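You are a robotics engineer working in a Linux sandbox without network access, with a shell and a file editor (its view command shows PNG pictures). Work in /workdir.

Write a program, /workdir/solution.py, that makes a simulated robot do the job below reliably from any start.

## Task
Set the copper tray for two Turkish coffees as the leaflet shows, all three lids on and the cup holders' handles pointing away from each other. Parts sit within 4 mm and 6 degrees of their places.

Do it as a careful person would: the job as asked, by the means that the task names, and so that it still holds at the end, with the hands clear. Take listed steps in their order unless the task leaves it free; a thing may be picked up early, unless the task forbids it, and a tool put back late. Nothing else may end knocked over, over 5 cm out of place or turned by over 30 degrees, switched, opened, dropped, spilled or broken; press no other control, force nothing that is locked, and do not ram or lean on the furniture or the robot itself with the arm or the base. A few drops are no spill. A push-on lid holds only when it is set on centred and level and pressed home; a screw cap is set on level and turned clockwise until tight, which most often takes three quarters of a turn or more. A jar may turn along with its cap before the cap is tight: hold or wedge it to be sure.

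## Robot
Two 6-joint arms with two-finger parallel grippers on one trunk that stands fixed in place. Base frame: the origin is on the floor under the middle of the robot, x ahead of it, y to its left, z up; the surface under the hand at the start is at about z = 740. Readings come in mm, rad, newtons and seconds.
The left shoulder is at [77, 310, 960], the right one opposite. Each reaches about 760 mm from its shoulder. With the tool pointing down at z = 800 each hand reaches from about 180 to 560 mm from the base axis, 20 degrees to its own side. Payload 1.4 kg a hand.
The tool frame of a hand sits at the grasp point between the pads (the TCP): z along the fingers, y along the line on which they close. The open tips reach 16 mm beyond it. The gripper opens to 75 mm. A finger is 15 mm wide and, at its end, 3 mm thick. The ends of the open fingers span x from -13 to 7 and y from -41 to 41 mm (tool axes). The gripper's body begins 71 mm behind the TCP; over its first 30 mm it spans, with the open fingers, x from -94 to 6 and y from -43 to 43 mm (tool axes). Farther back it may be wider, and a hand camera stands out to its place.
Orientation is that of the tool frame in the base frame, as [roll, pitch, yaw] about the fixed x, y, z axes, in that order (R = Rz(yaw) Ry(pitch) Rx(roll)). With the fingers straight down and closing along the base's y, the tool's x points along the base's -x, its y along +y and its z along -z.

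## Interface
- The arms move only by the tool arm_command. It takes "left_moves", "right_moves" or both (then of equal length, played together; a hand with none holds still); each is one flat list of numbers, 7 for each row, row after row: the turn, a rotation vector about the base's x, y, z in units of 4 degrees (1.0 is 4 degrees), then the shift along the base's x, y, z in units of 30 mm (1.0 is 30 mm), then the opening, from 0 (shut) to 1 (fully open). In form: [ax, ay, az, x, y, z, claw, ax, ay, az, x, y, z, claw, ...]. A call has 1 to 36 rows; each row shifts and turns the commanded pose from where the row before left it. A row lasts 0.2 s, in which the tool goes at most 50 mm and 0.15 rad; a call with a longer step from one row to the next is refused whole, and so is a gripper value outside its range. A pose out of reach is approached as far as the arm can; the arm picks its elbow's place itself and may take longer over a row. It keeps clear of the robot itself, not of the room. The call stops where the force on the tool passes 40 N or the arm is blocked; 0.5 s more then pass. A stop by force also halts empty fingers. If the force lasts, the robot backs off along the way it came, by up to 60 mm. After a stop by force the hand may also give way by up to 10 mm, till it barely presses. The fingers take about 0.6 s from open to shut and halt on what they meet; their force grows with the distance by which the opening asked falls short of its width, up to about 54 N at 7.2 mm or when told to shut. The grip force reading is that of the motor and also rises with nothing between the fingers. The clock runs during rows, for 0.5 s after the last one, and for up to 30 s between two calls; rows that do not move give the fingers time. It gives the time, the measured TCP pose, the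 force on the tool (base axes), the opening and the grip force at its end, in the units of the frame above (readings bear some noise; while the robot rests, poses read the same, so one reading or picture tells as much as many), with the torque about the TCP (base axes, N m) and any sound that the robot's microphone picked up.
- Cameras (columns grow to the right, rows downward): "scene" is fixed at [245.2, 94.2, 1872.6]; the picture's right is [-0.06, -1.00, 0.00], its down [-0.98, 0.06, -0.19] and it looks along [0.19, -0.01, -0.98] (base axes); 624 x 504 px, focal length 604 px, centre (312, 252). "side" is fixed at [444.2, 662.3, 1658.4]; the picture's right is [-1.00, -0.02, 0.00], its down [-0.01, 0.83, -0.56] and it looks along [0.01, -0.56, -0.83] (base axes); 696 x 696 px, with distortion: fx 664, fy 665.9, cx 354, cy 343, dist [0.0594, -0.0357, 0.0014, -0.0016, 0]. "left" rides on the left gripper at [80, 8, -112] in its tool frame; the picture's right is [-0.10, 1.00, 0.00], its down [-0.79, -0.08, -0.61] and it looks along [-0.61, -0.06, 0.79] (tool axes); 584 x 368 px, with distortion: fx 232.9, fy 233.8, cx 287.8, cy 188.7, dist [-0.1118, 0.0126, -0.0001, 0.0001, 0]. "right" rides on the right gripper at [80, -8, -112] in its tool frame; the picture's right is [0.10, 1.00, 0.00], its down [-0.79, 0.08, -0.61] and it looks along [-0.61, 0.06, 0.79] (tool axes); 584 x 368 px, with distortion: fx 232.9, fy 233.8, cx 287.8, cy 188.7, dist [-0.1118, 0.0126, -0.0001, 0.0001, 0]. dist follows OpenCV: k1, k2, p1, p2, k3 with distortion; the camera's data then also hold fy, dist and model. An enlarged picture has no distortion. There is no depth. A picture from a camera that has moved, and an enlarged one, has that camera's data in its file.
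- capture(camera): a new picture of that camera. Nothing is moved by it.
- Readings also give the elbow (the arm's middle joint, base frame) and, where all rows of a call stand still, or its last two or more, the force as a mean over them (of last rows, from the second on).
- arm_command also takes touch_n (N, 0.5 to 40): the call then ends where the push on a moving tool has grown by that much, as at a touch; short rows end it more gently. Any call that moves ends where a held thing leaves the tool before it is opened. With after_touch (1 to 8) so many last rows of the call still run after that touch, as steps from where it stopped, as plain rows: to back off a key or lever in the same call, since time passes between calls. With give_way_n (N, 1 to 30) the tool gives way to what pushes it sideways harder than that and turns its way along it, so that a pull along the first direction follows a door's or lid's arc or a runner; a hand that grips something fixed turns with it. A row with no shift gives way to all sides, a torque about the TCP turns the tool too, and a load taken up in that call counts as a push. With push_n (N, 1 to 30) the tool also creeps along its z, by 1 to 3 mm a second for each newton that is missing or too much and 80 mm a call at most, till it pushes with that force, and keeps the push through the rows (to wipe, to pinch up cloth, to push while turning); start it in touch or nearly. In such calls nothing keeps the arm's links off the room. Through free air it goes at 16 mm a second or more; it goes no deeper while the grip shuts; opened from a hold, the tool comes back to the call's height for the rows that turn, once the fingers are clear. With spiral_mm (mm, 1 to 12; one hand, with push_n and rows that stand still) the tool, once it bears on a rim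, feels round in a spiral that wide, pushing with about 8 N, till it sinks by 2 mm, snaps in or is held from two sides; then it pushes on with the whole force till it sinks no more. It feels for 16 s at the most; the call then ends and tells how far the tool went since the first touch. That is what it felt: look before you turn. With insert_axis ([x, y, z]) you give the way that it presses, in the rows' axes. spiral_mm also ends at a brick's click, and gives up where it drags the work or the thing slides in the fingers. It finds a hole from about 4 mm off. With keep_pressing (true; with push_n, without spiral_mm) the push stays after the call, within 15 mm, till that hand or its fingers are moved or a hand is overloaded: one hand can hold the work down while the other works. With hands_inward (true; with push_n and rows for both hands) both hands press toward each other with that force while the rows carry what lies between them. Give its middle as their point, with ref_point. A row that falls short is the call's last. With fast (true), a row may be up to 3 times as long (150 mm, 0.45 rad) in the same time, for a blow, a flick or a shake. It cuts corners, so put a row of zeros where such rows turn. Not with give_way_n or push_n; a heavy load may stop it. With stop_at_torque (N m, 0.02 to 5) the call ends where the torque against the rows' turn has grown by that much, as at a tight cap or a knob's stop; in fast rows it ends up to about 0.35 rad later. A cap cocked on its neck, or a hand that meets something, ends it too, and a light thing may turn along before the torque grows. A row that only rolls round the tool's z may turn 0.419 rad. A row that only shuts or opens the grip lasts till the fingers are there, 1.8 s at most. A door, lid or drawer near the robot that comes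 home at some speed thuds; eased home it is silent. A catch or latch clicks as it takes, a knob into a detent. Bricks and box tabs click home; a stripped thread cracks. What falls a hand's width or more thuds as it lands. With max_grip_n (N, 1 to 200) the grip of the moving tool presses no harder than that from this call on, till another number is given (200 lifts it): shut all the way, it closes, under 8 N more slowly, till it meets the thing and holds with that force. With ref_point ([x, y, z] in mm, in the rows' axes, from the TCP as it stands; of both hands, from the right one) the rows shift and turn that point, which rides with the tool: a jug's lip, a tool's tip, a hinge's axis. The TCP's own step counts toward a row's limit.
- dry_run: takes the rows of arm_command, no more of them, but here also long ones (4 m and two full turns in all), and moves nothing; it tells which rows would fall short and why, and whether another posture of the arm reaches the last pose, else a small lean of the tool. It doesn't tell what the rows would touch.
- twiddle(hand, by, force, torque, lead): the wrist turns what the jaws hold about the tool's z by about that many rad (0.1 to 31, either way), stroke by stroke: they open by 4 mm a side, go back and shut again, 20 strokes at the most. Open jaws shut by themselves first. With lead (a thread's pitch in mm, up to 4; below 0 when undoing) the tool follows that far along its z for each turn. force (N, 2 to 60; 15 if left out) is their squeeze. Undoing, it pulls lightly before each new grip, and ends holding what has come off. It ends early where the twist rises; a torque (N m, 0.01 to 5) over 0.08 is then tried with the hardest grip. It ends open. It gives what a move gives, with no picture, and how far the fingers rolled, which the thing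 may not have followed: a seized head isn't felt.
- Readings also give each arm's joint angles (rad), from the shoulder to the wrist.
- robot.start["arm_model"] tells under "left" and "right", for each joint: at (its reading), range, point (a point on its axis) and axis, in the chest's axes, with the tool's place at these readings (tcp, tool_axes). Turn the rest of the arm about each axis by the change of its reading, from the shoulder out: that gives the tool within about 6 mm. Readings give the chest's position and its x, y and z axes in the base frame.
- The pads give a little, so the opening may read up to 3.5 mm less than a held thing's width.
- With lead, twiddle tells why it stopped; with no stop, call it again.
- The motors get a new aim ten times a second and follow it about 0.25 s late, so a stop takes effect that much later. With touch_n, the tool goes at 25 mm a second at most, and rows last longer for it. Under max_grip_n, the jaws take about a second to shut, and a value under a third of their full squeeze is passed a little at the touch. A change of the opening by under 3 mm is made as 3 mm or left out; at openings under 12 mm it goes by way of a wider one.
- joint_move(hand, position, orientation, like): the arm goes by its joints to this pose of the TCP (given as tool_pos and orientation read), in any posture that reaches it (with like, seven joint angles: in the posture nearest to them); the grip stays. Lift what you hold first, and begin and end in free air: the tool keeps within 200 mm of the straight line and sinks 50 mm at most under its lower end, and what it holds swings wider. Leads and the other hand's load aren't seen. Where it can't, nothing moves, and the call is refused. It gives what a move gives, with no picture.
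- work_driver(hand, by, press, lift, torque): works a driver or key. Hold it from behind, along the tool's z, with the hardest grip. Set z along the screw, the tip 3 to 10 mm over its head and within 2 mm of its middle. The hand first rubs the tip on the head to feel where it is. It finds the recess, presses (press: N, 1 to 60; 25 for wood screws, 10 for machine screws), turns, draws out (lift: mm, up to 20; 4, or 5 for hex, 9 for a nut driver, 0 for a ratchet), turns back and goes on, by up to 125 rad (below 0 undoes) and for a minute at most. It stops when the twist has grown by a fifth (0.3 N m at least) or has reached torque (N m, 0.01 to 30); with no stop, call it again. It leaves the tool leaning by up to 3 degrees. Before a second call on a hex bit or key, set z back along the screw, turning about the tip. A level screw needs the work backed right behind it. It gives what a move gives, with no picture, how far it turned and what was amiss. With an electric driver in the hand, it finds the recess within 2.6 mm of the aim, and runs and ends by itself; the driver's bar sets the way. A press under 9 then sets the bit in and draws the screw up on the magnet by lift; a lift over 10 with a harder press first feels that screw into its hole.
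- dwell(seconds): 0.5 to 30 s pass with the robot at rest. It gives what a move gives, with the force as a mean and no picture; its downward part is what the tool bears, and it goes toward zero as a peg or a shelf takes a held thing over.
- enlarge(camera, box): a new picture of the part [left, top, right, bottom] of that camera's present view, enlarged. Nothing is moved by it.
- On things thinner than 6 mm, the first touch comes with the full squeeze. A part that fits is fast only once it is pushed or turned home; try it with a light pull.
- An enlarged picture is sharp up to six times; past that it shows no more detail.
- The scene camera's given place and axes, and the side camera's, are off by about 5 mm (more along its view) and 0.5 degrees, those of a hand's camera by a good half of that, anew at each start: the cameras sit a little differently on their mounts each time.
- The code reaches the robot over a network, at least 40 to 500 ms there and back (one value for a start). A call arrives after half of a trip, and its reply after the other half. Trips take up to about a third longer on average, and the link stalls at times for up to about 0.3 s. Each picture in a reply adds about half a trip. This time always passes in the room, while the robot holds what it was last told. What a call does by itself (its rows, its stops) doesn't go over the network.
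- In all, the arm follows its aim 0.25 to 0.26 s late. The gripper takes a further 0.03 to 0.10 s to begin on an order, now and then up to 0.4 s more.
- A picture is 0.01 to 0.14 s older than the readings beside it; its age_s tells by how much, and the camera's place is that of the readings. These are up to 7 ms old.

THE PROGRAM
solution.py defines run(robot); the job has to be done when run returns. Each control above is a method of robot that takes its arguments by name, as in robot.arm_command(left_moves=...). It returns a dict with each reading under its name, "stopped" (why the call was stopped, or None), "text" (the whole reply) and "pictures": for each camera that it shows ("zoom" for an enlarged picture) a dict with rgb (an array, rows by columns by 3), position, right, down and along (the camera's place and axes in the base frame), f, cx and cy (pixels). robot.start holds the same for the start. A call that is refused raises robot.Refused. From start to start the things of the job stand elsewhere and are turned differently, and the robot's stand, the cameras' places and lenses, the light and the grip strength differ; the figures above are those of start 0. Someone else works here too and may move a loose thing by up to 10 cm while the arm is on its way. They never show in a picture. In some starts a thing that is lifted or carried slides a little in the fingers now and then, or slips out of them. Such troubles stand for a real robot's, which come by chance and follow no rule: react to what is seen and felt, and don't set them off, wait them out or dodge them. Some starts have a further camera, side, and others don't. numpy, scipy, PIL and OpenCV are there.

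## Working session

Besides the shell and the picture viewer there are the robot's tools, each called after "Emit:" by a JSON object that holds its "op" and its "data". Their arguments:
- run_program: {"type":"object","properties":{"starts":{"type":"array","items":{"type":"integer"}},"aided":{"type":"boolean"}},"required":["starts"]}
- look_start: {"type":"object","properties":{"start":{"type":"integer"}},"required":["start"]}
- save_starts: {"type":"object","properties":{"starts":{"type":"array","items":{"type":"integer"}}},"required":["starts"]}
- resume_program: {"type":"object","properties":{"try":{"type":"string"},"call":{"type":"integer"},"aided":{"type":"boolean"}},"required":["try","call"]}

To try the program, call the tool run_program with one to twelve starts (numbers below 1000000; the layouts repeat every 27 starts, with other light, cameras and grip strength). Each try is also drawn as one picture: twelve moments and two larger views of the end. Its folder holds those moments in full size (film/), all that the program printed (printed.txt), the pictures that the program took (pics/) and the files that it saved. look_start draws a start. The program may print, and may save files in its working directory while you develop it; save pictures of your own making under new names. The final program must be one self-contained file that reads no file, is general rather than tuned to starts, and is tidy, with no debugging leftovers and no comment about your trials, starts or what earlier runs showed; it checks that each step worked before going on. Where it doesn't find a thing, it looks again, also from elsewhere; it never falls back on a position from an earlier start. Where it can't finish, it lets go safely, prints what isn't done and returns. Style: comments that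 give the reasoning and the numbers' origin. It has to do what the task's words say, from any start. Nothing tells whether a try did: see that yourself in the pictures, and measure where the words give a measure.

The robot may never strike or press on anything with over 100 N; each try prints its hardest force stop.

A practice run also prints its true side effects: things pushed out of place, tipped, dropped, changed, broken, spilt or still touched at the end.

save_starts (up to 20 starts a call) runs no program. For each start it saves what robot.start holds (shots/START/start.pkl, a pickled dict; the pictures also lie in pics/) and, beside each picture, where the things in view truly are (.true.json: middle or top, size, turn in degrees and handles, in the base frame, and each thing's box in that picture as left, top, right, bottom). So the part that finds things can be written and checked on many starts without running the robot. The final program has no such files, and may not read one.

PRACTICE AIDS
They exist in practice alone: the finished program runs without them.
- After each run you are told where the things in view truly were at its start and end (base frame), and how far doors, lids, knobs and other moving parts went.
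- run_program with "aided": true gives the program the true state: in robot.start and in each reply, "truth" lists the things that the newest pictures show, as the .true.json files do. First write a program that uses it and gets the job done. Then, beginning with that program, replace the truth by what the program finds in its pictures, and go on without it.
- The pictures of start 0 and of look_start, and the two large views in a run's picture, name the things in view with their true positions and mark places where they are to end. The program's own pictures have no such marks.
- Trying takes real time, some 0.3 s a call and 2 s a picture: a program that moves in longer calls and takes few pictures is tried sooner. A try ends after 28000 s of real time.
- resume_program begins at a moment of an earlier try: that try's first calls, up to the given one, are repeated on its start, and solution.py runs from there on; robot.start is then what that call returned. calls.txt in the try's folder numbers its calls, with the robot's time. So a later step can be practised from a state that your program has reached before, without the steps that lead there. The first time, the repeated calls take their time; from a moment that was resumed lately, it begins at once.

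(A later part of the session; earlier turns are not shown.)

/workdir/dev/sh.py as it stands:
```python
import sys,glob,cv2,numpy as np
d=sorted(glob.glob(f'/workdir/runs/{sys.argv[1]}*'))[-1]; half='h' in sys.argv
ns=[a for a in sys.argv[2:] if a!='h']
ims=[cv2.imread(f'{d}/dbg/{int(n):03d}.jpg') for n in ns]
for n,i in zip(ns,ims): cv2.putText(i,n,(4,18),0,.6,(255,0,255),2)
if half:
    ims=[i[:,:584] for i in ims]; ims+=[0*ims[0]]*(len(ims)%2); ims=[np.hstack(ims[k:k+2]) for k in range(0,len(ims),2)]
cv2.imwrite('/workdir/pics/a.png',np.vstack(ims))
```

```bash
cd /workdir; cat > dev/lg.sh <<'E'
#!/bin/bash
# lg.sh RUN from_pattern n
grep -v "^      =\|^   sits\|TOP" /workdir/runs/$1/log.txt | sed 's/^SURVEY \(c[0-9]*\) .*\(MISSING.*\)/SURVEY \1 \2/; s/ eye \[[^|]*| / /; s/| tray:[0-9./]* /| /' | awk -v p="$2" '$0~p{f=1} f' | head -${3:-60} | cut -c1-${4:-170}
E
chmod +x dev/lg.sh; grep "^LAY\|^LAID" runs/037_*/log.txt | cut -c6-; dev/lg.sh 037_start56 "^LAY cup lid 95" 200 | grep -v "trim\|fingers [1-9]" | awk '/cup lid/ || /Trouble/ || /fingers/' | head -70
```

```text
037_start56/log.txt:LAY cup 80 [ 271.1 -259.3  758.5] 1.7571772744924115
037_start56/log.txt:LAY bowl 78 [240.  111.7 761.4] 1.843370505965886
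037_start56/log.txt:LAY bowl lid 95 [ 587.4 -186.3  778.7] 3.217458461075046
037_start56/log.txt:LAY none cup lid 126
037_start56/log.txt:LAY cup lid 95 [259.5  30.4 766.2] 6.990517867287339
037_start56/log.txt:LAID
037_start58/log.txt:LAY cup 80 [319.8  70.  758.5] 1.90892210929605
037_start58/log.txt:LAY bowl 78 [218.7 196.  761.4] 1.6879689892208594
037_start58/log.txt:LAY bowl lid 95 [ 332.5 -407.1  770.7] 3.4688734270124857
037_start58/log.txt:LAY none cup lid 126
037_start58/log.txt:LAY cup lid 95 [ 306.6 -121.6  766.2] 9.408749278378906
037_start58/log.txt:LAID
037_start60/log.txt:LAY cup 80 [225.8  42.5 758.5] 1.8947246828280293
037_start60/log.txt:LAY bowl 78 [227.2 -97.5 761.4] 2.02478878738635
037_start60/log.txt:LAY bowl lid 95 [ 508.7 -153.2  778.7] 2.477607315783032
037_start60/log.txt:LAY none cup lid 126
037_start60/log.txt:LAY cup lid 95 [282.9 314.9 766.2] 7.219078060135
037_start60/log.txt:LAID
037_start62/log.txt:LAY cup 80 [ 247.9 -301.1  758.5] 10.449710172528217
037_start62/log.txt:LAY bowl 78 [322.6 -12.9 761.4] 1.834907831423092
037_start62/log.txt:LAY bowl lid 95 [ 215.8 -365.7  770.7] 2.9622548967460074
037_start62/log.txt:LAY none cup lid 126
037_start62/log.txt:LAY cup lid 95 [233.3 -58.4 766.2] 3.082787350479589
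037_start62/log.txt:LAID
037_start67/log.txt:LAY cup 80 [ 217.5 -180.4  758.5] 4.589362504483688
037_start67/log.txt:LAY bowl 78 [ 222.3 -332.5  761.4] 3.866351491956154
037_start67/log.txt:LAY bowl lid 95 [213.2 -31.4 770.7] 2.996794719839072
037_start67/log.txt:LAY none cup lid 126
037_start67/log.txt:LAY cup lid 95 [269.5 360.5 766.2] 3.3539540738300797
037_start67/log.txt:LAID
037_start70/log.txt:LAY cup 80 [217.6 -37.4 758.5] 1.895187554162638
037_start70/log.txt:LAY bowl 78 [ 264.1 -321.3  761.4] 5.197140942054096
037_start70/log.txt:LAY bowl lid 95 [260.  299.8 770.7] 4.1770366307528555
037_start70/log.txt:LAY none cup lid 126
037_start70/log.txt:LAY cup lid 95 [ 222.  -213.7  766.2] 2.813908017544142
037_start70/log.txt:LAID
LAY cup lid 95 [259.5  30.4 766.2] 6.990517867287339
   L25 c142 cup lid[-1.2 -3.1  3.9][ 2.   1.1 -0. ] | cup lid:0.80/112 saucer:0.36/16 cup:0.57/72 glass:0.62/126 holder:0.61/51 bowl:0.58/124
   L26 c145 cup lid[-0.3  0.1  0.4][ 0.2 -0.3 -0. ] | cup lid:0.75/106 cup:0.61/26 glass:0.47/124 holder:0.56/55 bowl:0.74/93
   L27 c148 cup lid[ 0.2 -0.1  0. ][-0.2 -0.3  0. ] | cup lid:0.77/100 glass:0.38/115 holder:0.68/48 bowl:0.74/88
   fingers 0 gap 10.9
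   L28 c153 cup lid[-0.3  0.1  0.1][ 0.4  1.5 -0.1] | cup:0.65/52 glass:0.43/35 holder:0.55/32 bowl:0.73/117 cup lid:0.74/84
   L29 c156 cup lid[-2.1 -0.7  2.3][ 0.5 -1.  -1.5] | cup lid:0.72/85
   L30 c159 cup lid[-0.2 -0.1 -0.2][ 0.2 -0.5 -0.3] | cup lid:0.69/85
   L31 c162 cup lid[ 0.  -0.  -0.6][-1.3  2.8  0.3] | cup lid:0.68/85
   L32 c166 cup lid[-1.4  2.7  0. ][-0.4  0.8 -0.4] | cup lid:0.70/103
   L33 c169 cup lid[-0.   0.3 -0. ][-0.   0.  -0.1] | cup lid:0.69/100
PUT c169 cup lid relay [-0.6  3.1  0. ] tilt 95.0 score 0.69 yaw 0.0
   fingers 0 gap 58.0
   L38 c250 bowl[-0.   0.1  0.1][-0.2  0.   0. ] | cup lid:0.17/105 bowl:0.79/113
   L39 c253 bowl[ 0.1  0.1 -0. ][ 0.1 -0.1  0. ] | cup lid:0.18/104 bowl:0.75/113
   L40 c259 bowl[0.  0.1 0.1][0. 0. 0.] | cup lid:0.17/103 bowl:0.76/113
   L41 c262 bowl[0.1 0.1 0. ][ 0.4 -0.1  0. ] | cup lid:0.24/99 bowl:0.74/115
   L42 c266 bowl[-0.2 -0.5 -0.4][0.1 0.6 0. ] | bowl:0.69/124 cup lid:0.17/103
   L43 c269 bowl[ 0.3  0.6 -0. ][-0.  0.  0.] | bowl:0.68/122 cup lid:0.16/101
   L44 c295 bowl lid[0.2 0.2 0. ][0.  0.  0.2] | saucer:0.78/18 cup lid:0.79/121 holder:0.66/42 glass:0.53/144 bowl lid:0.73/102
   L45 c298 bowl lid[-0.6 -1.2 -0. ][ 0.  0. -0.] | saucer:0.85/31 cup lid:0.69/115 holder:0.66/50 glass:0.67/142 bowl lid:0.72/91
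   L46 c301 bowl lid[-0.5  0.4 -0. ][-0.  -0.  -0.2] | saucer:0.79/39 cup lid:0.78/108 holder:0.76/39 glass:0.64/141 bowl lid:0.71/77
   fingers 0 gap 10.9
   L47 c307 bowl lid[ 0.  -0.4  1.5][-0.5  1.5  0.9] | saucer:0.85/26 cup lid:0.73/116 holder:0.63/37 glass:0.58/142 bowl lid:0.79/54
   L48 c310 bowl[-0.4  0.1  0. ][-0. -0. -0.] bowl lid[ 0.1 -0.4  0.5][ 0.5 -0.  -0.6] | bowl:0.44/3 cup lid:0.42/74 bowl lid:0.74/55
   L49 c313 bowl[-0.  0. -0.][-0. -0. -0.] bowl lid[-0.1 -0.1 -0.2][ 0.1 -0.  -0.2] | bowl:0.13/3 cup lid:0.48/94 bowl lid:0.79/54
   L50 c316 bowl[ 0. -0. -0.][0. 0. 0.] bowl lid[-0.1 -0.   0. ][ 0.2 -0.1 -0. ] | bowl:0.16/3 cup lid:0.49/95 bowl lid:0.80/54
   L51 c320 bowl[-0.2 -0.1  0. ][ 0. -0.  0.] bowl lid[-0.4 -0.1  0.2][ 0.1 -0.  -0. ] | bowl:0.30/9 bowl lid:0.84/75 cup lid:0.47/95
   L52 c323 bowl lid[-0.  -0.1  0. ][0. 0. 0.] | bowl:0.47/12 bowl lid:0.81/78 cup lid:0.48/96
CHOOSE c328 t541 cup lid [564.1  57.9 762.2] left cost 3.5 lean 21 None (array([356. , -44. , 766.2]), array([-0.7, -0.7, -0.1]))
   L53 c331 cup lid[-1.6  0.9  7. ][0.3 7.1 4.2] | bowl lid:0.68/76 cup lid:0.44/86
Trouble: the cup lid or a thing near it is not where it was
CHOOSE c354 t581 cup lid [560.8  58.2 769.2] left cost 0.8 lean 34 None (array([317.4, -60. , 766.2]), array([ 1. ,  0. , -0.1]))
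   L54 c357 cup lid[2.5 5.9 2.1][-3.1  0.1 -5.5] | bowl:0.07/6 bowl lid:0.77/84 cup lid:0.60/82
   L55 c360 cup lid[ 0.   2.9 -1.6][-0.  -1.  -0.4] | bowl:0.60/9 bowl lid:0.84/34 cup lid:0.57/85
   L56 c363 cup lid[-0.1  0.1 -0.6][-0.4  0.3 -0.6] | bowl:0.49/5 bowl lid:0.83/30 cup lid:0.66/80
   fingers 0 gap 0.0
Trouble: the fingers closed to 0 mm on the cup lid
CHOOSE c400 t676 cup lid [564.1  57.6 762.3] left cost 4.3 lean 24 None (array([340. , -37.4, 766.2]), array([-0. , -1. , -0.1]))
   L57 c403 cup lid[-0.6 -0.2  3.5][0.9 0.9 2.4] | bowl:0.05/3 bowl lid:0.69/88 cup lid:0.42/80
Trouble: the cup lid or a thing near it is not where it was
CHOOSE c426 t712 cup lid [562.6  57.7 765.8] left cost 3.9 lean 37 None (array([317.4, -60. , 766.2]), array([ 1. ,  0. , -0.1]))
   L58 c429  | saucer:0.58/132 cup:0.62/99 bowl:0.64/82 bowl lid:0.64/115 cup lid:0.33/66
   L59 c432  | cup:0.70/10 bowl:0.57/88 bowl lid:0.64/117 cup lid:0.15/115
CHOOSE c432 t732 cup lid [562.6  57.7 765.8] left cost 3.9 lean 37 None (array([317.4, -60. , 766.2]), array([ 1. ,  0. , -0.1]))
   L60 c435 cup lid[1.8 6.1 1.1][-2.5 -3.9 -6.7] | bowl:0.54/15 bowl lid:0.81/58 cup lid:0.56/89
   L61 c438 cup lid[-0.5  1.6 -1.1][-1.  -0.2 -2.4] | bowl:0.72/22 bowl lid:0.79/30 cup lid:0.59/83
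   L62 c441 cup lid[-0.   0.  -0.4][-0.1  0.1 -0.3] | bowl:0.76/17 bowl lid:0.79/28 cup lid:0.59/81
   fingers 0 gap 0.0
Trouble: the fingers closed to 0 mm on the cup lid
CHOOSE c466 t785 cup lid [564.5  60.2 765.5] right cost 3.5 lean 40 None (array([324. , -76. , 766.2]), array([ 0.7,  0.7, -0.1]))
   L64 c472  | bowl:0.80/83 bowl lid:0.80/101 cup lid:0.25/105
CHOOSE c472 t805 cup lid [564.5  60.2 765.5] right cost 3.5 lean 40 None (array([324. , -76. , 766.2]), array([ 0.7,  0.7, -0.1]))
   L65 c475 cup lid[-1.1 -4.9  0.6][ 0.8 -0.8  1.8] | bowl:0.67/27 bowl lid:0.80/87 cup lid:0.50/89
   L66 c478 cup lid[-1.  -0.8 -1.3][-0.1  0.4  0. ] | bowl:0.65/33 bowl lid:0.81/78 cup lid:0.52/81
   L67 c481 cup lid[-0.4  0.8 -1. ][ 0.2 -1.1 -0. ] | bowl:0.66/33 bowl lid:0.80/75 cup lid:0.50/81
   fingers 0 gap 0.0
Trouble: the fingers closed to 0 mm on the cup lid
CHOOSE c507 t860 cup lid [563.7  56.7 763.7] right cost 4.6 lean 38 None (array([ 544. , -164. ,  774.2]), array([ 0.7, -0.7, -0.1]))
   L68 c510 cup lid[ 0.4  1.9 -3.1][ 1.3 -8.7 -0.6] | bowl:0.48/18 bowl lid:0.81/104 cup lid:0.64/53
   L69 c513 cup lid[ 0.5 -0.6  1. ][ 0.2 -0.6  0.5] | bowl:0.81/78 bowl lid:0.74/81 cup lid:0.47/52
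SEEK cup lid False 0.47->0.56 [ 3.  -3.  -1.5] [ 1.5 -4.1  4.1]
   L70 c513 cup lid[0.5 0.1 0.1][ 0.5 -1.2  1.1] | bowl:0.82/78 bowl lid:0.74/81 cup lid:0.58/54
   L71 c516 cup lid[-0.6  1.5  1.1][-0.2  0.6 -0.8] | bowl:0.75/83 bowl lid:0.70/13 cup lid:0.48/61
   fingers 0 gap 0.0
Trouble: the fingers closed to 0 mm on the cup lid
CHOOSE c542 t903 cup lid [567.1  59.6 763. ] left cost 5.0 lean 22 None (array([317.4, -60. , 766.2]), array([ 1. ,  0. , -0.1]))
   L72 c545  | saucer:0.58/132 cup:0.63/97 bowl:0.63/83 bowl lid:0.67/115 cup lid:0.40/78
   L73 c548  | cup:0.66/8 bowl:0.58/88 bowl lid:0.63/119 cup lid:0.24/108
CHOOSE c548 t920 cup lid [567.1  59.6 763. ] left cost 4.6 lean 22 None (array([317.4, -60. , 766.2]), array([ 1. ,  0. , -0.1]))
```

```bash
cd /workdir; grep "^SURVEY" runs/037_start56/log.txt | sed -n '2,5p' | tr ';' '\n' | grep "lid\|SURVEY" | cut -c1-90; grep "^SURVEY" runs/037_start67/log.txt | sed -n '2,5p' | tr ';' '\n' | grep "lid\|SURVEY" | cut -c1-90; grep "^SURVEY" runs/037_start58/log.txt | tr ';' '\n' | grep "bowl lid" | sed 's/.*bowl lid\[/[/' | cut -c1-90;  grep "^SURVEY" runs/037_start70/log.txt | tr ';' '\n' | grep "bowl lid" | sed 's/.*bowl lid\[/[/' | cut -c1-90; python dev/sh.py 037_start56 54 56
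```

```text
SURVEY c104 t180 tray [473.4 106.6 740. ] -173 saucer[419, -193, 756] 0.90/0.90
 cup lid[581, 468, 767] 0.73/0.80 T2
 bowl lid[608, -200, 776] 0.83/0.67
 cup lid[556, -323, 767] 0.81/0.85
SURVEY c191 t278 tray [473.5 106.6 740. ] -173 saucer[419, -193, 756] 0.91/0.90
 cup lid[277, 42, 764] 0.69/0.83 T95
 bowl lid[562, -182, 776] 0.87/0.89 T95
 cup lid[556, -323, 767] 0.81/0.86
SURVEY c233 t384 tray [473.5 106.6 740. ] -173 saucer[419, -193, 756] 0.91/0.90
 cup lid[556, -323, 767] 0.81/0.86
 bowl lid[562, -182, 776] 0.87/0.89 T95
 cup lid[564, 58, 762] 0.66/0.59 T117
SURVEY c292 t473 tray [473.4 106.7 740. ] -173 saucer[419, -193, 756] 0.91/0.90
 cup lid[556, -323, 767] 0.81/0.86
 bowl lid[562, -182, 776] 0.87/0.90 T95
 cup lid[564, 58, 762] 0.71/0.54 T117
SURVEY c216 t352 tray [441.7 -57.2 740. ] 179 saucer[438, 141, 752] 0.94/0.95
 cup lid[258, 343, 764] 0.71/0.86 T95
 bowl lid[235, -43, 768] 0.83/0.88 T95
 cup lid[545, 293, 771] 0.75/0.88
SURVEY c264 t490 tray [441.7 -57.2 740. ] 179 saucer[438, 141, 752] 0.94/0.95
 cup lid[545, 293, 771] 0.75/0.89
 bowl lid[235, -43, 768] 0.85/0.88 T95
 cup lid[647, 348, 761] 0.77/0.46 T116
SURVEY c765 t1425 tray [441.6 -57.9 740. ] 180 saucer[355, -19, 752] 0.71/0.63
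 bowl lid[441, -93, 811] 0.87/0.80
 cup lid[464, 289, 771] 0.71/0.91
 cup lid[548, -133, 760] 0.82/0.77 T124 MISSING []
SURVEY c849 t1655 tray [441.6 -57.8 740. ] 180 saucer[355, -19, 752] 0.81/0.83
 bowl lid[441, -93, 811] 0.87/0.79
 cup lid[354, -19, 824] 0.86/0.81
 cup lid[373, -139, 760] 0.83/0.59 T121 MISSING []
[635, -68, 776] 0.85/0.71
[455, 76, 765] 0.83/0.65 T141 MISSING []
[456, 76, 765] 0.90/0.00 T143 MISSING []
 bowl[240, 205, 766] 0.77/0.63 T78 MISSING ['bowl lid']
[440, 270, 763] 0.52/0.64 T135 MISSING []
[441, 269, 763] 0.51/0.51 T133 MISSING []
[451, 77, 765] 0.84/0.52 T136 MISSING []
[449, 77, 738] 0.80/0.52 T131 MISSING []
[449, 77, 738] 0.82/0.31 T133 MISSING []
[450, 78, 738] 0.87/0.54 T137 MISSING []
[450, 78, 738] 0.90/0.65 T138 MISSING []
[682, -213, 773] 0.84/0.71
[277, 277, 768] 0.86/0.84 T95
[342, 736, 775] 0.51/0.67 T18
[342, 736, 775] 0.51/0.70 T18 MISSING []
[342, 736, 775] 0.49/0.68 T18 MISSING []
[342, 737, 775] 0.50/0.68 T18 MISSING []
[277, 277, 768] 0.86/0.84 T95 MISSING []
```

View /workdir/pics/a.png

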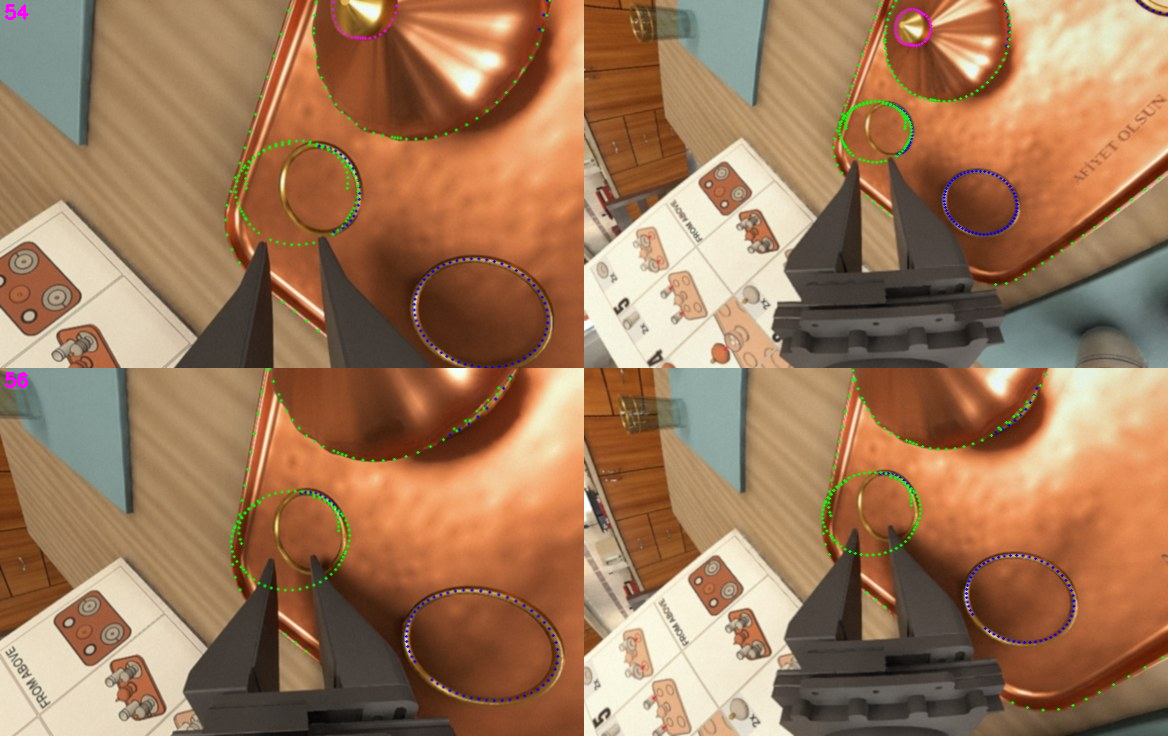

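```bash
cd /workdir; dev/lg.sh 037_start62 "^CHOOSE.*cup lid \\\\[2" 24 200; echo; dev/lg.sh 037_start58 "^LAY bowl lid" 22 150;  echo; dev/lg.sh 037_start62 "^LAY cup 80" 16 150; grep -h "CHOOSE.*\(cup \|bowl \|lid \)\[[23]\|PUT\|Trouble" runs/037_start60/log.txt | cut -c1-130 | head -40
```

```text
CHOOSE c745 t1286 cup lid [244.  -79.1 770.4] right cost 0.5 lean 19 saucer+ None
   L153 c750 cup lid[ 1.5 -4.2 -6.6][-2.  -1.5 -0.6] | cup lid:0.48/119
   L154 c753 cup lid[ 0.4  0.2 -2. ][ 0.9 -2.6 -2.3] | cup lid:0.47/118
   L155 c756 cup lid[-0.3  0.6 -1.6][ 0.8 -0.7 -0.7] | saucer:0.60/132 cup lid:0.48/112
   trim [1.2 1.  0.2] -> [0.6 0.3 0.1] 1
   fingers 0 gap 11.0
   L156 c761 cup lid[ 0.6  0.7 -1.6][0.7 1.1 1.8] | cup lid:0.43/90
   L157 c761 cup lid[ 0.6  0.7 -1.4][0.9 1.  1.7] | saucer:0.68/97 cup:0.68/63 holder:0.65/158 cup lid:0.43/91
Trouble: the cup lid does not sit in the fingers as it should
   fingers 0 gap 11.0
   L158 c766 cup lid[-0.2  0.3 -1.2][ 2.  -0.3  0.3] | saucer:0.71/116 cup:0.69/62 holder:0.67/161 cup lid:0.41/86
SEEK cup lid True 0.41->0.58 [-17.2 -15.5  10. ] [-26.   27.3  -1.1]
   L159 c766 cup lid[-0.1 -0.1 -0. ][-0.5  0.6 -0.1] | saucer:0.71/116 cup:0.70/62 holder:0.67/161 cup lid:0.59/84
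   L160 c769 cup lid[ 0.  -0.2 -0.1][-0.9 -0.1 -0.2] | saucer:0.40/98 cup:0.46/29 holder:0.71/97 cup lid:0.60/83
SEEK cup lid True 0.60->0.71 [-4.3 -4.   0.1] [-11.5  13.   -0.5]
   L161 c769 cup lid[ 0.   0.1 -0. ][ 0.  -0.   0.1] | saucer:0.41/99 cup:0.47/29 holder:0.71/97 cup lid:0.72/93
   L162 c772 cup lid[-0.   0.2 -0. ][-0.5  0.2  0.6] | saucer:0.53/82 cup:0.53/29 holder:0.73/94 cup lid:0.74/92
Trouble: the right arm was stopped: stopped in row 6 (right hand): the force on the tool passed its limit at 42 N (the readings are from after the stop); the commanded pose is now the measured one
   fingers 0 gap 10.8
Trouble: the cup lid cannot be set down as it is held
   fingers 0 gap 10.8
Trouble: the cup lid cannot be set down as it is held
   fingers 0 gap 10.8
Trouble: the cup lid cannot be set down as it is held

LAY bowl lid 95 [ 332.5 -407.1  770.7] 3.4688734270124857
   L24 c108 bowl lid[1.5 0.4 0. ][-0. -0. -0.] | glass:0.57/143 bowl lid:0.82/132
   L25 c111 bowl lid[0.4 0.3 0. ][-0.  0. -0.] | glass:0.63/143 bowl lid:0.81/121
   L26 c114 bowl lid[0.  0.4 0. ][-0.  0.  0.] | glass:0.66/146 bowl lid:0.80/118
   trim [1.6 1.1 0.7] -> [ 0.1 -0.4 -2.2] 2
   trim [-2.2  0.  -2.9] -> [ 0.2 -0.  -1.2] 1
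   fingers 0 gap 10.8
   L27 c122 bowl lid[-0.4 -0.   1.6][0.3 2.4 0.1] | glass:0.64/143 bowl lid:0.84/98
   L28 c125 bowl lid[-0.1 -0.   0.7][ 1.2 -0.2  0.2] | bowl lid:0.85/97
   L29 c128 bowl lid[ 0.  -0.   0.5][ 0.7 -0.2  0. ] | bowl lid:0.85/97
   L30 c131 bowl lid[-0.1  0.1  0.2][ 0.4 -0.   0.1] | bowl lid:0.86/98
   fingers 25.799999999999997 gap 25.8
   L31 c135 bowl lid[-0.5 -0.2  0.1][ 0.8 -0.3 -2. ] | bowl lid:0.13/120
   L32 c135 bowl lid[4.6 0.9 0.4][ 0.7 -0.1  2. ] | bowl lid:0.29/98
   L33 c138 bowl lid[-0.4 -0.3  0.2][ 0.6 -0.3 -1.8] | bowl lid:0.12/121
   L34 c138 bowl lid[ 2.  -0.  -0.4][ 0.9 -0.2  0.4] | bowl lid:0.21/110
Trouble: the bowl lid is not where it was set down
SURVEY c173 MISSING []
LAY none cup lid 126
LAY cup lid 95 [ 306.6 -121.6  766.2] 9.408749278378906
   L35 c176 cup lid[0.2 1.2 3.5][-0.9  0.4  0. ] | saucer:0.63/44 glass:0.56/109 cup lid:0.83/123 holder:0.81/22
   L36 c179 cup lid[-0.2 -0.2  0.3][ 0.1  0.3 -0. ] | saucer:0.26/17 glass:0.62/92 cup lid:0.82/114 holder:0.76/30

LAY cup 80 [ 247.9 -301.1  758.5] 10.449710172528217
   L3 c33 cup[-0.9  0.8  0. ][-0.  -0.   0.1] | saucer:0.45/5 cup lid:0.77/100 cup:0.81/82 bowl lid:0.78/80 glass:0.58/65
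   L4 c36 cup[ 0.4 -0.9 -0. ][-0. -0.  0.] | saucer:0.71/25 cup lid:0.82/116 cup:0.81/84 bowl lid:0.78/86 glass:0.62/39
   L5 c39 cup[-0.   0.2 -0. ][-0.  0.  0.] | saucer:0.73/28 cup lid:0.81/113 cup:0.79/83 bowl lid:0.80/85 glass:0.59/33
   trim [-0.9  1.7  1.4] -> [-0.1 -0.3  1.9] 1
   trim [1.2 0.9 0.8] -> [0.6 0.1 1.9] 1
   trim [ 1.2  1.1 -0.4] -> [-0.5 -0.3  0.2] 1
   fingers 0 gap 49.5
   L6 c48 cup[-0.1  1.6 -1.2][-0.8  0.4  0.3] | saucer:0.75/27 cup lid:0.80/94 bowl lid:0.76/86 glass:0.61/70 cup:0.80/74
! infinite stance inf [ 247.9 -301.1  758.5]
Trouble: the cup cannot be set down as it is held
   fingers 0 gap 49.5
   L7 c53 cup[-0.1  0.1  0.1][-0.1  0.   0. ] | saucer:0.87/33 cup lid:0.83/115 holder:0.73/172 cup:0.80/74
   L8 c56 cup[-0.   0.   0.2][ 0. -0.  0.] | saucer:0.82/61 cup lid:0.83/117 holder:0.73/174 cup:0.80/75
   L9 c59 cup[-0.   0.1  0.1][0.2 0.2 0. ] | saucer:0.83/67 cup lid:0.86/122 holder:0.75/174 cup:0.80/74
   fingers 62.6 gap 62.5
PUT c69 cup relay [-4.4  3.2  0. ] tilt 80.0 score 0.71 yaw 0.0
PUT c100 bowl relay [0.6 0.3 0. ] tilt 78.0 score 0.62 yaw 0.0
PUT c137 bowl lid relay [-2.8 -2.  -0. ] tilt 95.0 score 0.70 yaw 0.0
PUT c170 cup lid relay [-0.6 -0.9  0. ] tilt 95.0 score 0.72 yaw 0.0
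CHOOSE c235 t430 bowl [241.2 -79.8 766.1] left cost 1.7 lean 38 bowl None
PUT c336 bowl REJECT [ -2.3 -19.8   0. ] tilt 0.0 score 0.70 yaw 0.0
PUT c378 bowl ok [ 0.5 -0.4 -0. ] tilt 0.0 score 0.69 yaw 0.0
PUT c421 bowl lid ok [ 0.  -0.3 -0. ] tilt 0.0 score 0.80 yaw 0.0
PUT c461 glass ok [ 0.8 -0.6 -0. ] tilt 0.0 score 0.56 yaw 0.0
PUT c506 glass ok [-0.1  1.   0. ] tilt 0.0 score 0.74 yaw 0.0
PUT c552 saucer ok [2.  2.1 0. ] tilt 0.0 score 0.68 yaw 0.0
PUT c601 saucer ok [ 1.6 -1.8  0. ] tilt 0.0 score 0.58 yaw 0.0
PUT c648 holder ok [-0.2 -0.2  0. ] tilt 0.0 score 0.51 yaw 0.6
PUT c679 holder ok [-0.2  0.9 -0. ] tilt 0.0 score 0.71 yaw -0.7
PUT c727 cup ok [ 0.2 -0.7 -0. ] tilt 0.0 score 0.72 yaw 0.0
CHOOSE c727 t1276 cup [236.5  64.6 762.5] left cost 2.6 lean 31 saucer+ None
PUT c777 cup ok [-1.2  0.2  0. ] tilt 0.0 score 0.54 yaw 0.0
PUT c827 cup lid ok [-0.9  0.4 -0. ] tilt 0.0 score 0.81 yaw 0.0
CHOOSE c827 t1511 cup lid [300.  298.5 764.2] left cost 2.8 lean 36 saucer+ None
PUT c886 cup lid ok [-0.2 -2.2  0. ] tilt 0.0 score 0.60 yaw 0.0
PUT c924 cup lid relay [ 0.7 -0.4 -0. ] tilt 0.0 score 0.67 yaw 0.0
PUT c965 cup ok [ 0.5 -0.3 -0. ] tilt 0.0 score 0.69 yaw 0.0
CHOOSE c974 t1927 cup lid [320.7  59.6 762.7] left cost 0.0 lean 0 saucer- None
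PUT c1023 cup lid ok [ 1.2 -2.3  0. ] tilt 0.0 score 0.78 yaw 0.0
```

```bash
cd /workdir; python dev/sh.py 037_start62 h 153 155 156 159 161 162; grep "^SURVEY" runs/037_start62/log.txt | tr ';' '\n' | grep "cup lid\[2" | sed 's/.*cup lid\[/[/' | cut -c1-90; dev/lg.sh 037_start60 "^CHOOSE c235" 70 140 | grep -v trim | head -40
```

```text
[245, -79, 764] 0.70/0.83 T95
[244, -79, 770] 0.45/0.77 T42
CHOOSE c235 t430 bowl [241.2 -79.8 766.1] left cost 1.7 lean 38 bowl None
   L41 c239 bowl[-1.4 -1.8  0. ][ 0.  -0.   2.1] | saucer:0.60/141 cup:0.74/53 bowl:0.62/75
   L42 c242 bowl[-1.  -0.4  0. ][-0.   0.  -0.3] | saucer:0.58/150 cup:0.71/42 bowl:0.63/61
   L43 c245 bowl[-0.4 -0.5  0. ][ 0. -0. -0.] | saucer:0.62/169 cup:0.73/38 bowl:0.65/61
   fingers 0 gap 57.4
   L44 c255 bowl[-0.2  0.6 -0.9][ 1.7  0.1 -1.2] | saucer:0.57/148 cup:0.66/35 bowl:0.61/49
   L45 c258 bowl[-0.1 -0.   1.1][ 0.2 -0.1  0.1] | cup:0.69/99 bowl:0.53/49
   L46 c261 bowl[-0.  -0.1  0.6][ 0.3 -0.5 -0.1] | cup:0.74/86 bowl:0.53/50
   L47 c268 bowl[-0.1 -0.1  0.2][ 0.3 -0.3 -0. ] | cup:0.75/82 bowl:0.53/49
   L48 c275 bowl[-0.  -0.   0.1][ 0.2 -0.2 -0. ] | cup:0.75/81 bowl:0.53/49
   L49 c283 bowl[-0.1 -0.1  0.1][ 0.3 -0.3 -0. ] | cup:0.73/81 bowl:0.51/49
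   L50 c286 bowl[-0.1 -0.1  0.1][ 0.2 -0.3  0.1] | cup:0.73/88 bowl:0.50/49
   L51 c292 bowl[-0.  -0.1 -0. ][ 0.2 -0.5 -0.1] | cup:0.73/81 bowl:0.51/49
   L52 c295 bowl[-0.1 -0.1 -0.1][ 0.  -0.2 -0. ] | cup:0.74/83 bowl:0.50/49
   L53 c302 bowl[-0.   0.   0.1][ 0.4 -0.4  0. ] | cup:0.75/82 bowl:0.50/49
SEEK bowl True 0.50->0.59 [ 8.1 10.8  5.7] [ 19.7 -14.1   1.4]
   L54 c302 bowl[-0.  -0.  -0.1][0.2 0.1 0.1] | cup:0.75/82 bowl:0.60/75
   L55 c305 bowl[ 0.4  0.1 -0.8][0.9 0.8 0.3] | cup:0.64/16 bowl:0.57/70
   L56 c308 bowl[ 0.5  0.8 -1. ][-2.7  2.8  0.6] | cup:0.66/18 bowl:0.57/55
SEEK bowl True 0.57->0.69 [-4.9 -3.9  0.4] [-6.5  7.3 -1.5]
   L57 c308 bowl[ 0.  -0.   0.1][ 0.2 -0.  -0. ] | cup:0.65/18 bowl:0.69/51
   L58 c311 bowl[-0.5 -0.2 -0.1][-2.1 -0.2  0.2] | cup:0.65/43 bowl:0.54/50
SEEK bowl True 0.54->0.63 [7.5 8.2 4.4] [ 13.9 -12.6   3.5]
   L59 c311 bowl[ 0.   0.  -0.2][-0.4  0.1 -0. ] | cup:0.64/43 bowl:0.63/88
   L60 c318 bowl[ 0.9  1.1 -3.2][-4.   5.   0.8] | cup:0.52/6 bowl:0.68/59
   L61 c321 bowl[0.1 0.4 0.2][-2.   1.9  0.3] | cup:0.68/19 bowl:0.64/49
SEEK bowl True 0.64->0.73 [-5.5 -4.  -0.1] [-6.4  8.  -2. ]
   L62 c321 bowl[ 0. -0.  0.][ 0.2 -0.  -0.1] | cup:0.68/19 bowl:0.73/49
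   L63 c329 bowl[-0.4 -0.2  0. ][-1.6  0.  -0.3] | cup:0.72/33 bowl:0.59/49
   fingers 70.5 gap 70.0
   L64 c333 bowl[ 0.4 -1.   0.4][ 0.3 -0.2  0. ] | bowl:0.11/61
SEEK bowl False 0.11->0.72 [ -8.7 -14.2  -2.2] [ 0.7  3.3 -0.1]
   L65 c333 bowl[-0.1 -0.  -0.2][ 0.1  0.4 -0. ] | bowl:0.71/61
   L66 c336 bowl[0.6 0.4 0. ][0. 0. 0.] | bowl:0.70/61
PUT c336 bowl REJECT [ -2.3 -19.8   0. ] tilt 0.0 score 0.70 yaw 0.0
CHOOSE c336 t659 bowl [522.8  37.7 765.9] left cost 0.4 lean 15 bowl None
   L67 c340 bowl[1.  2.3 0. ][ 0. -0. -0.] | bowl:0.60/61
   L68 c343 bowl[-0.5 -1.   0. ][ 0. -0. -0.] | bowl:0.57/61
   L69 c346 bowl[ 0.  -0.2  0. ][0. 0. 0.] | bowl:0.63/70
   fingers 0 gap 57.4
```

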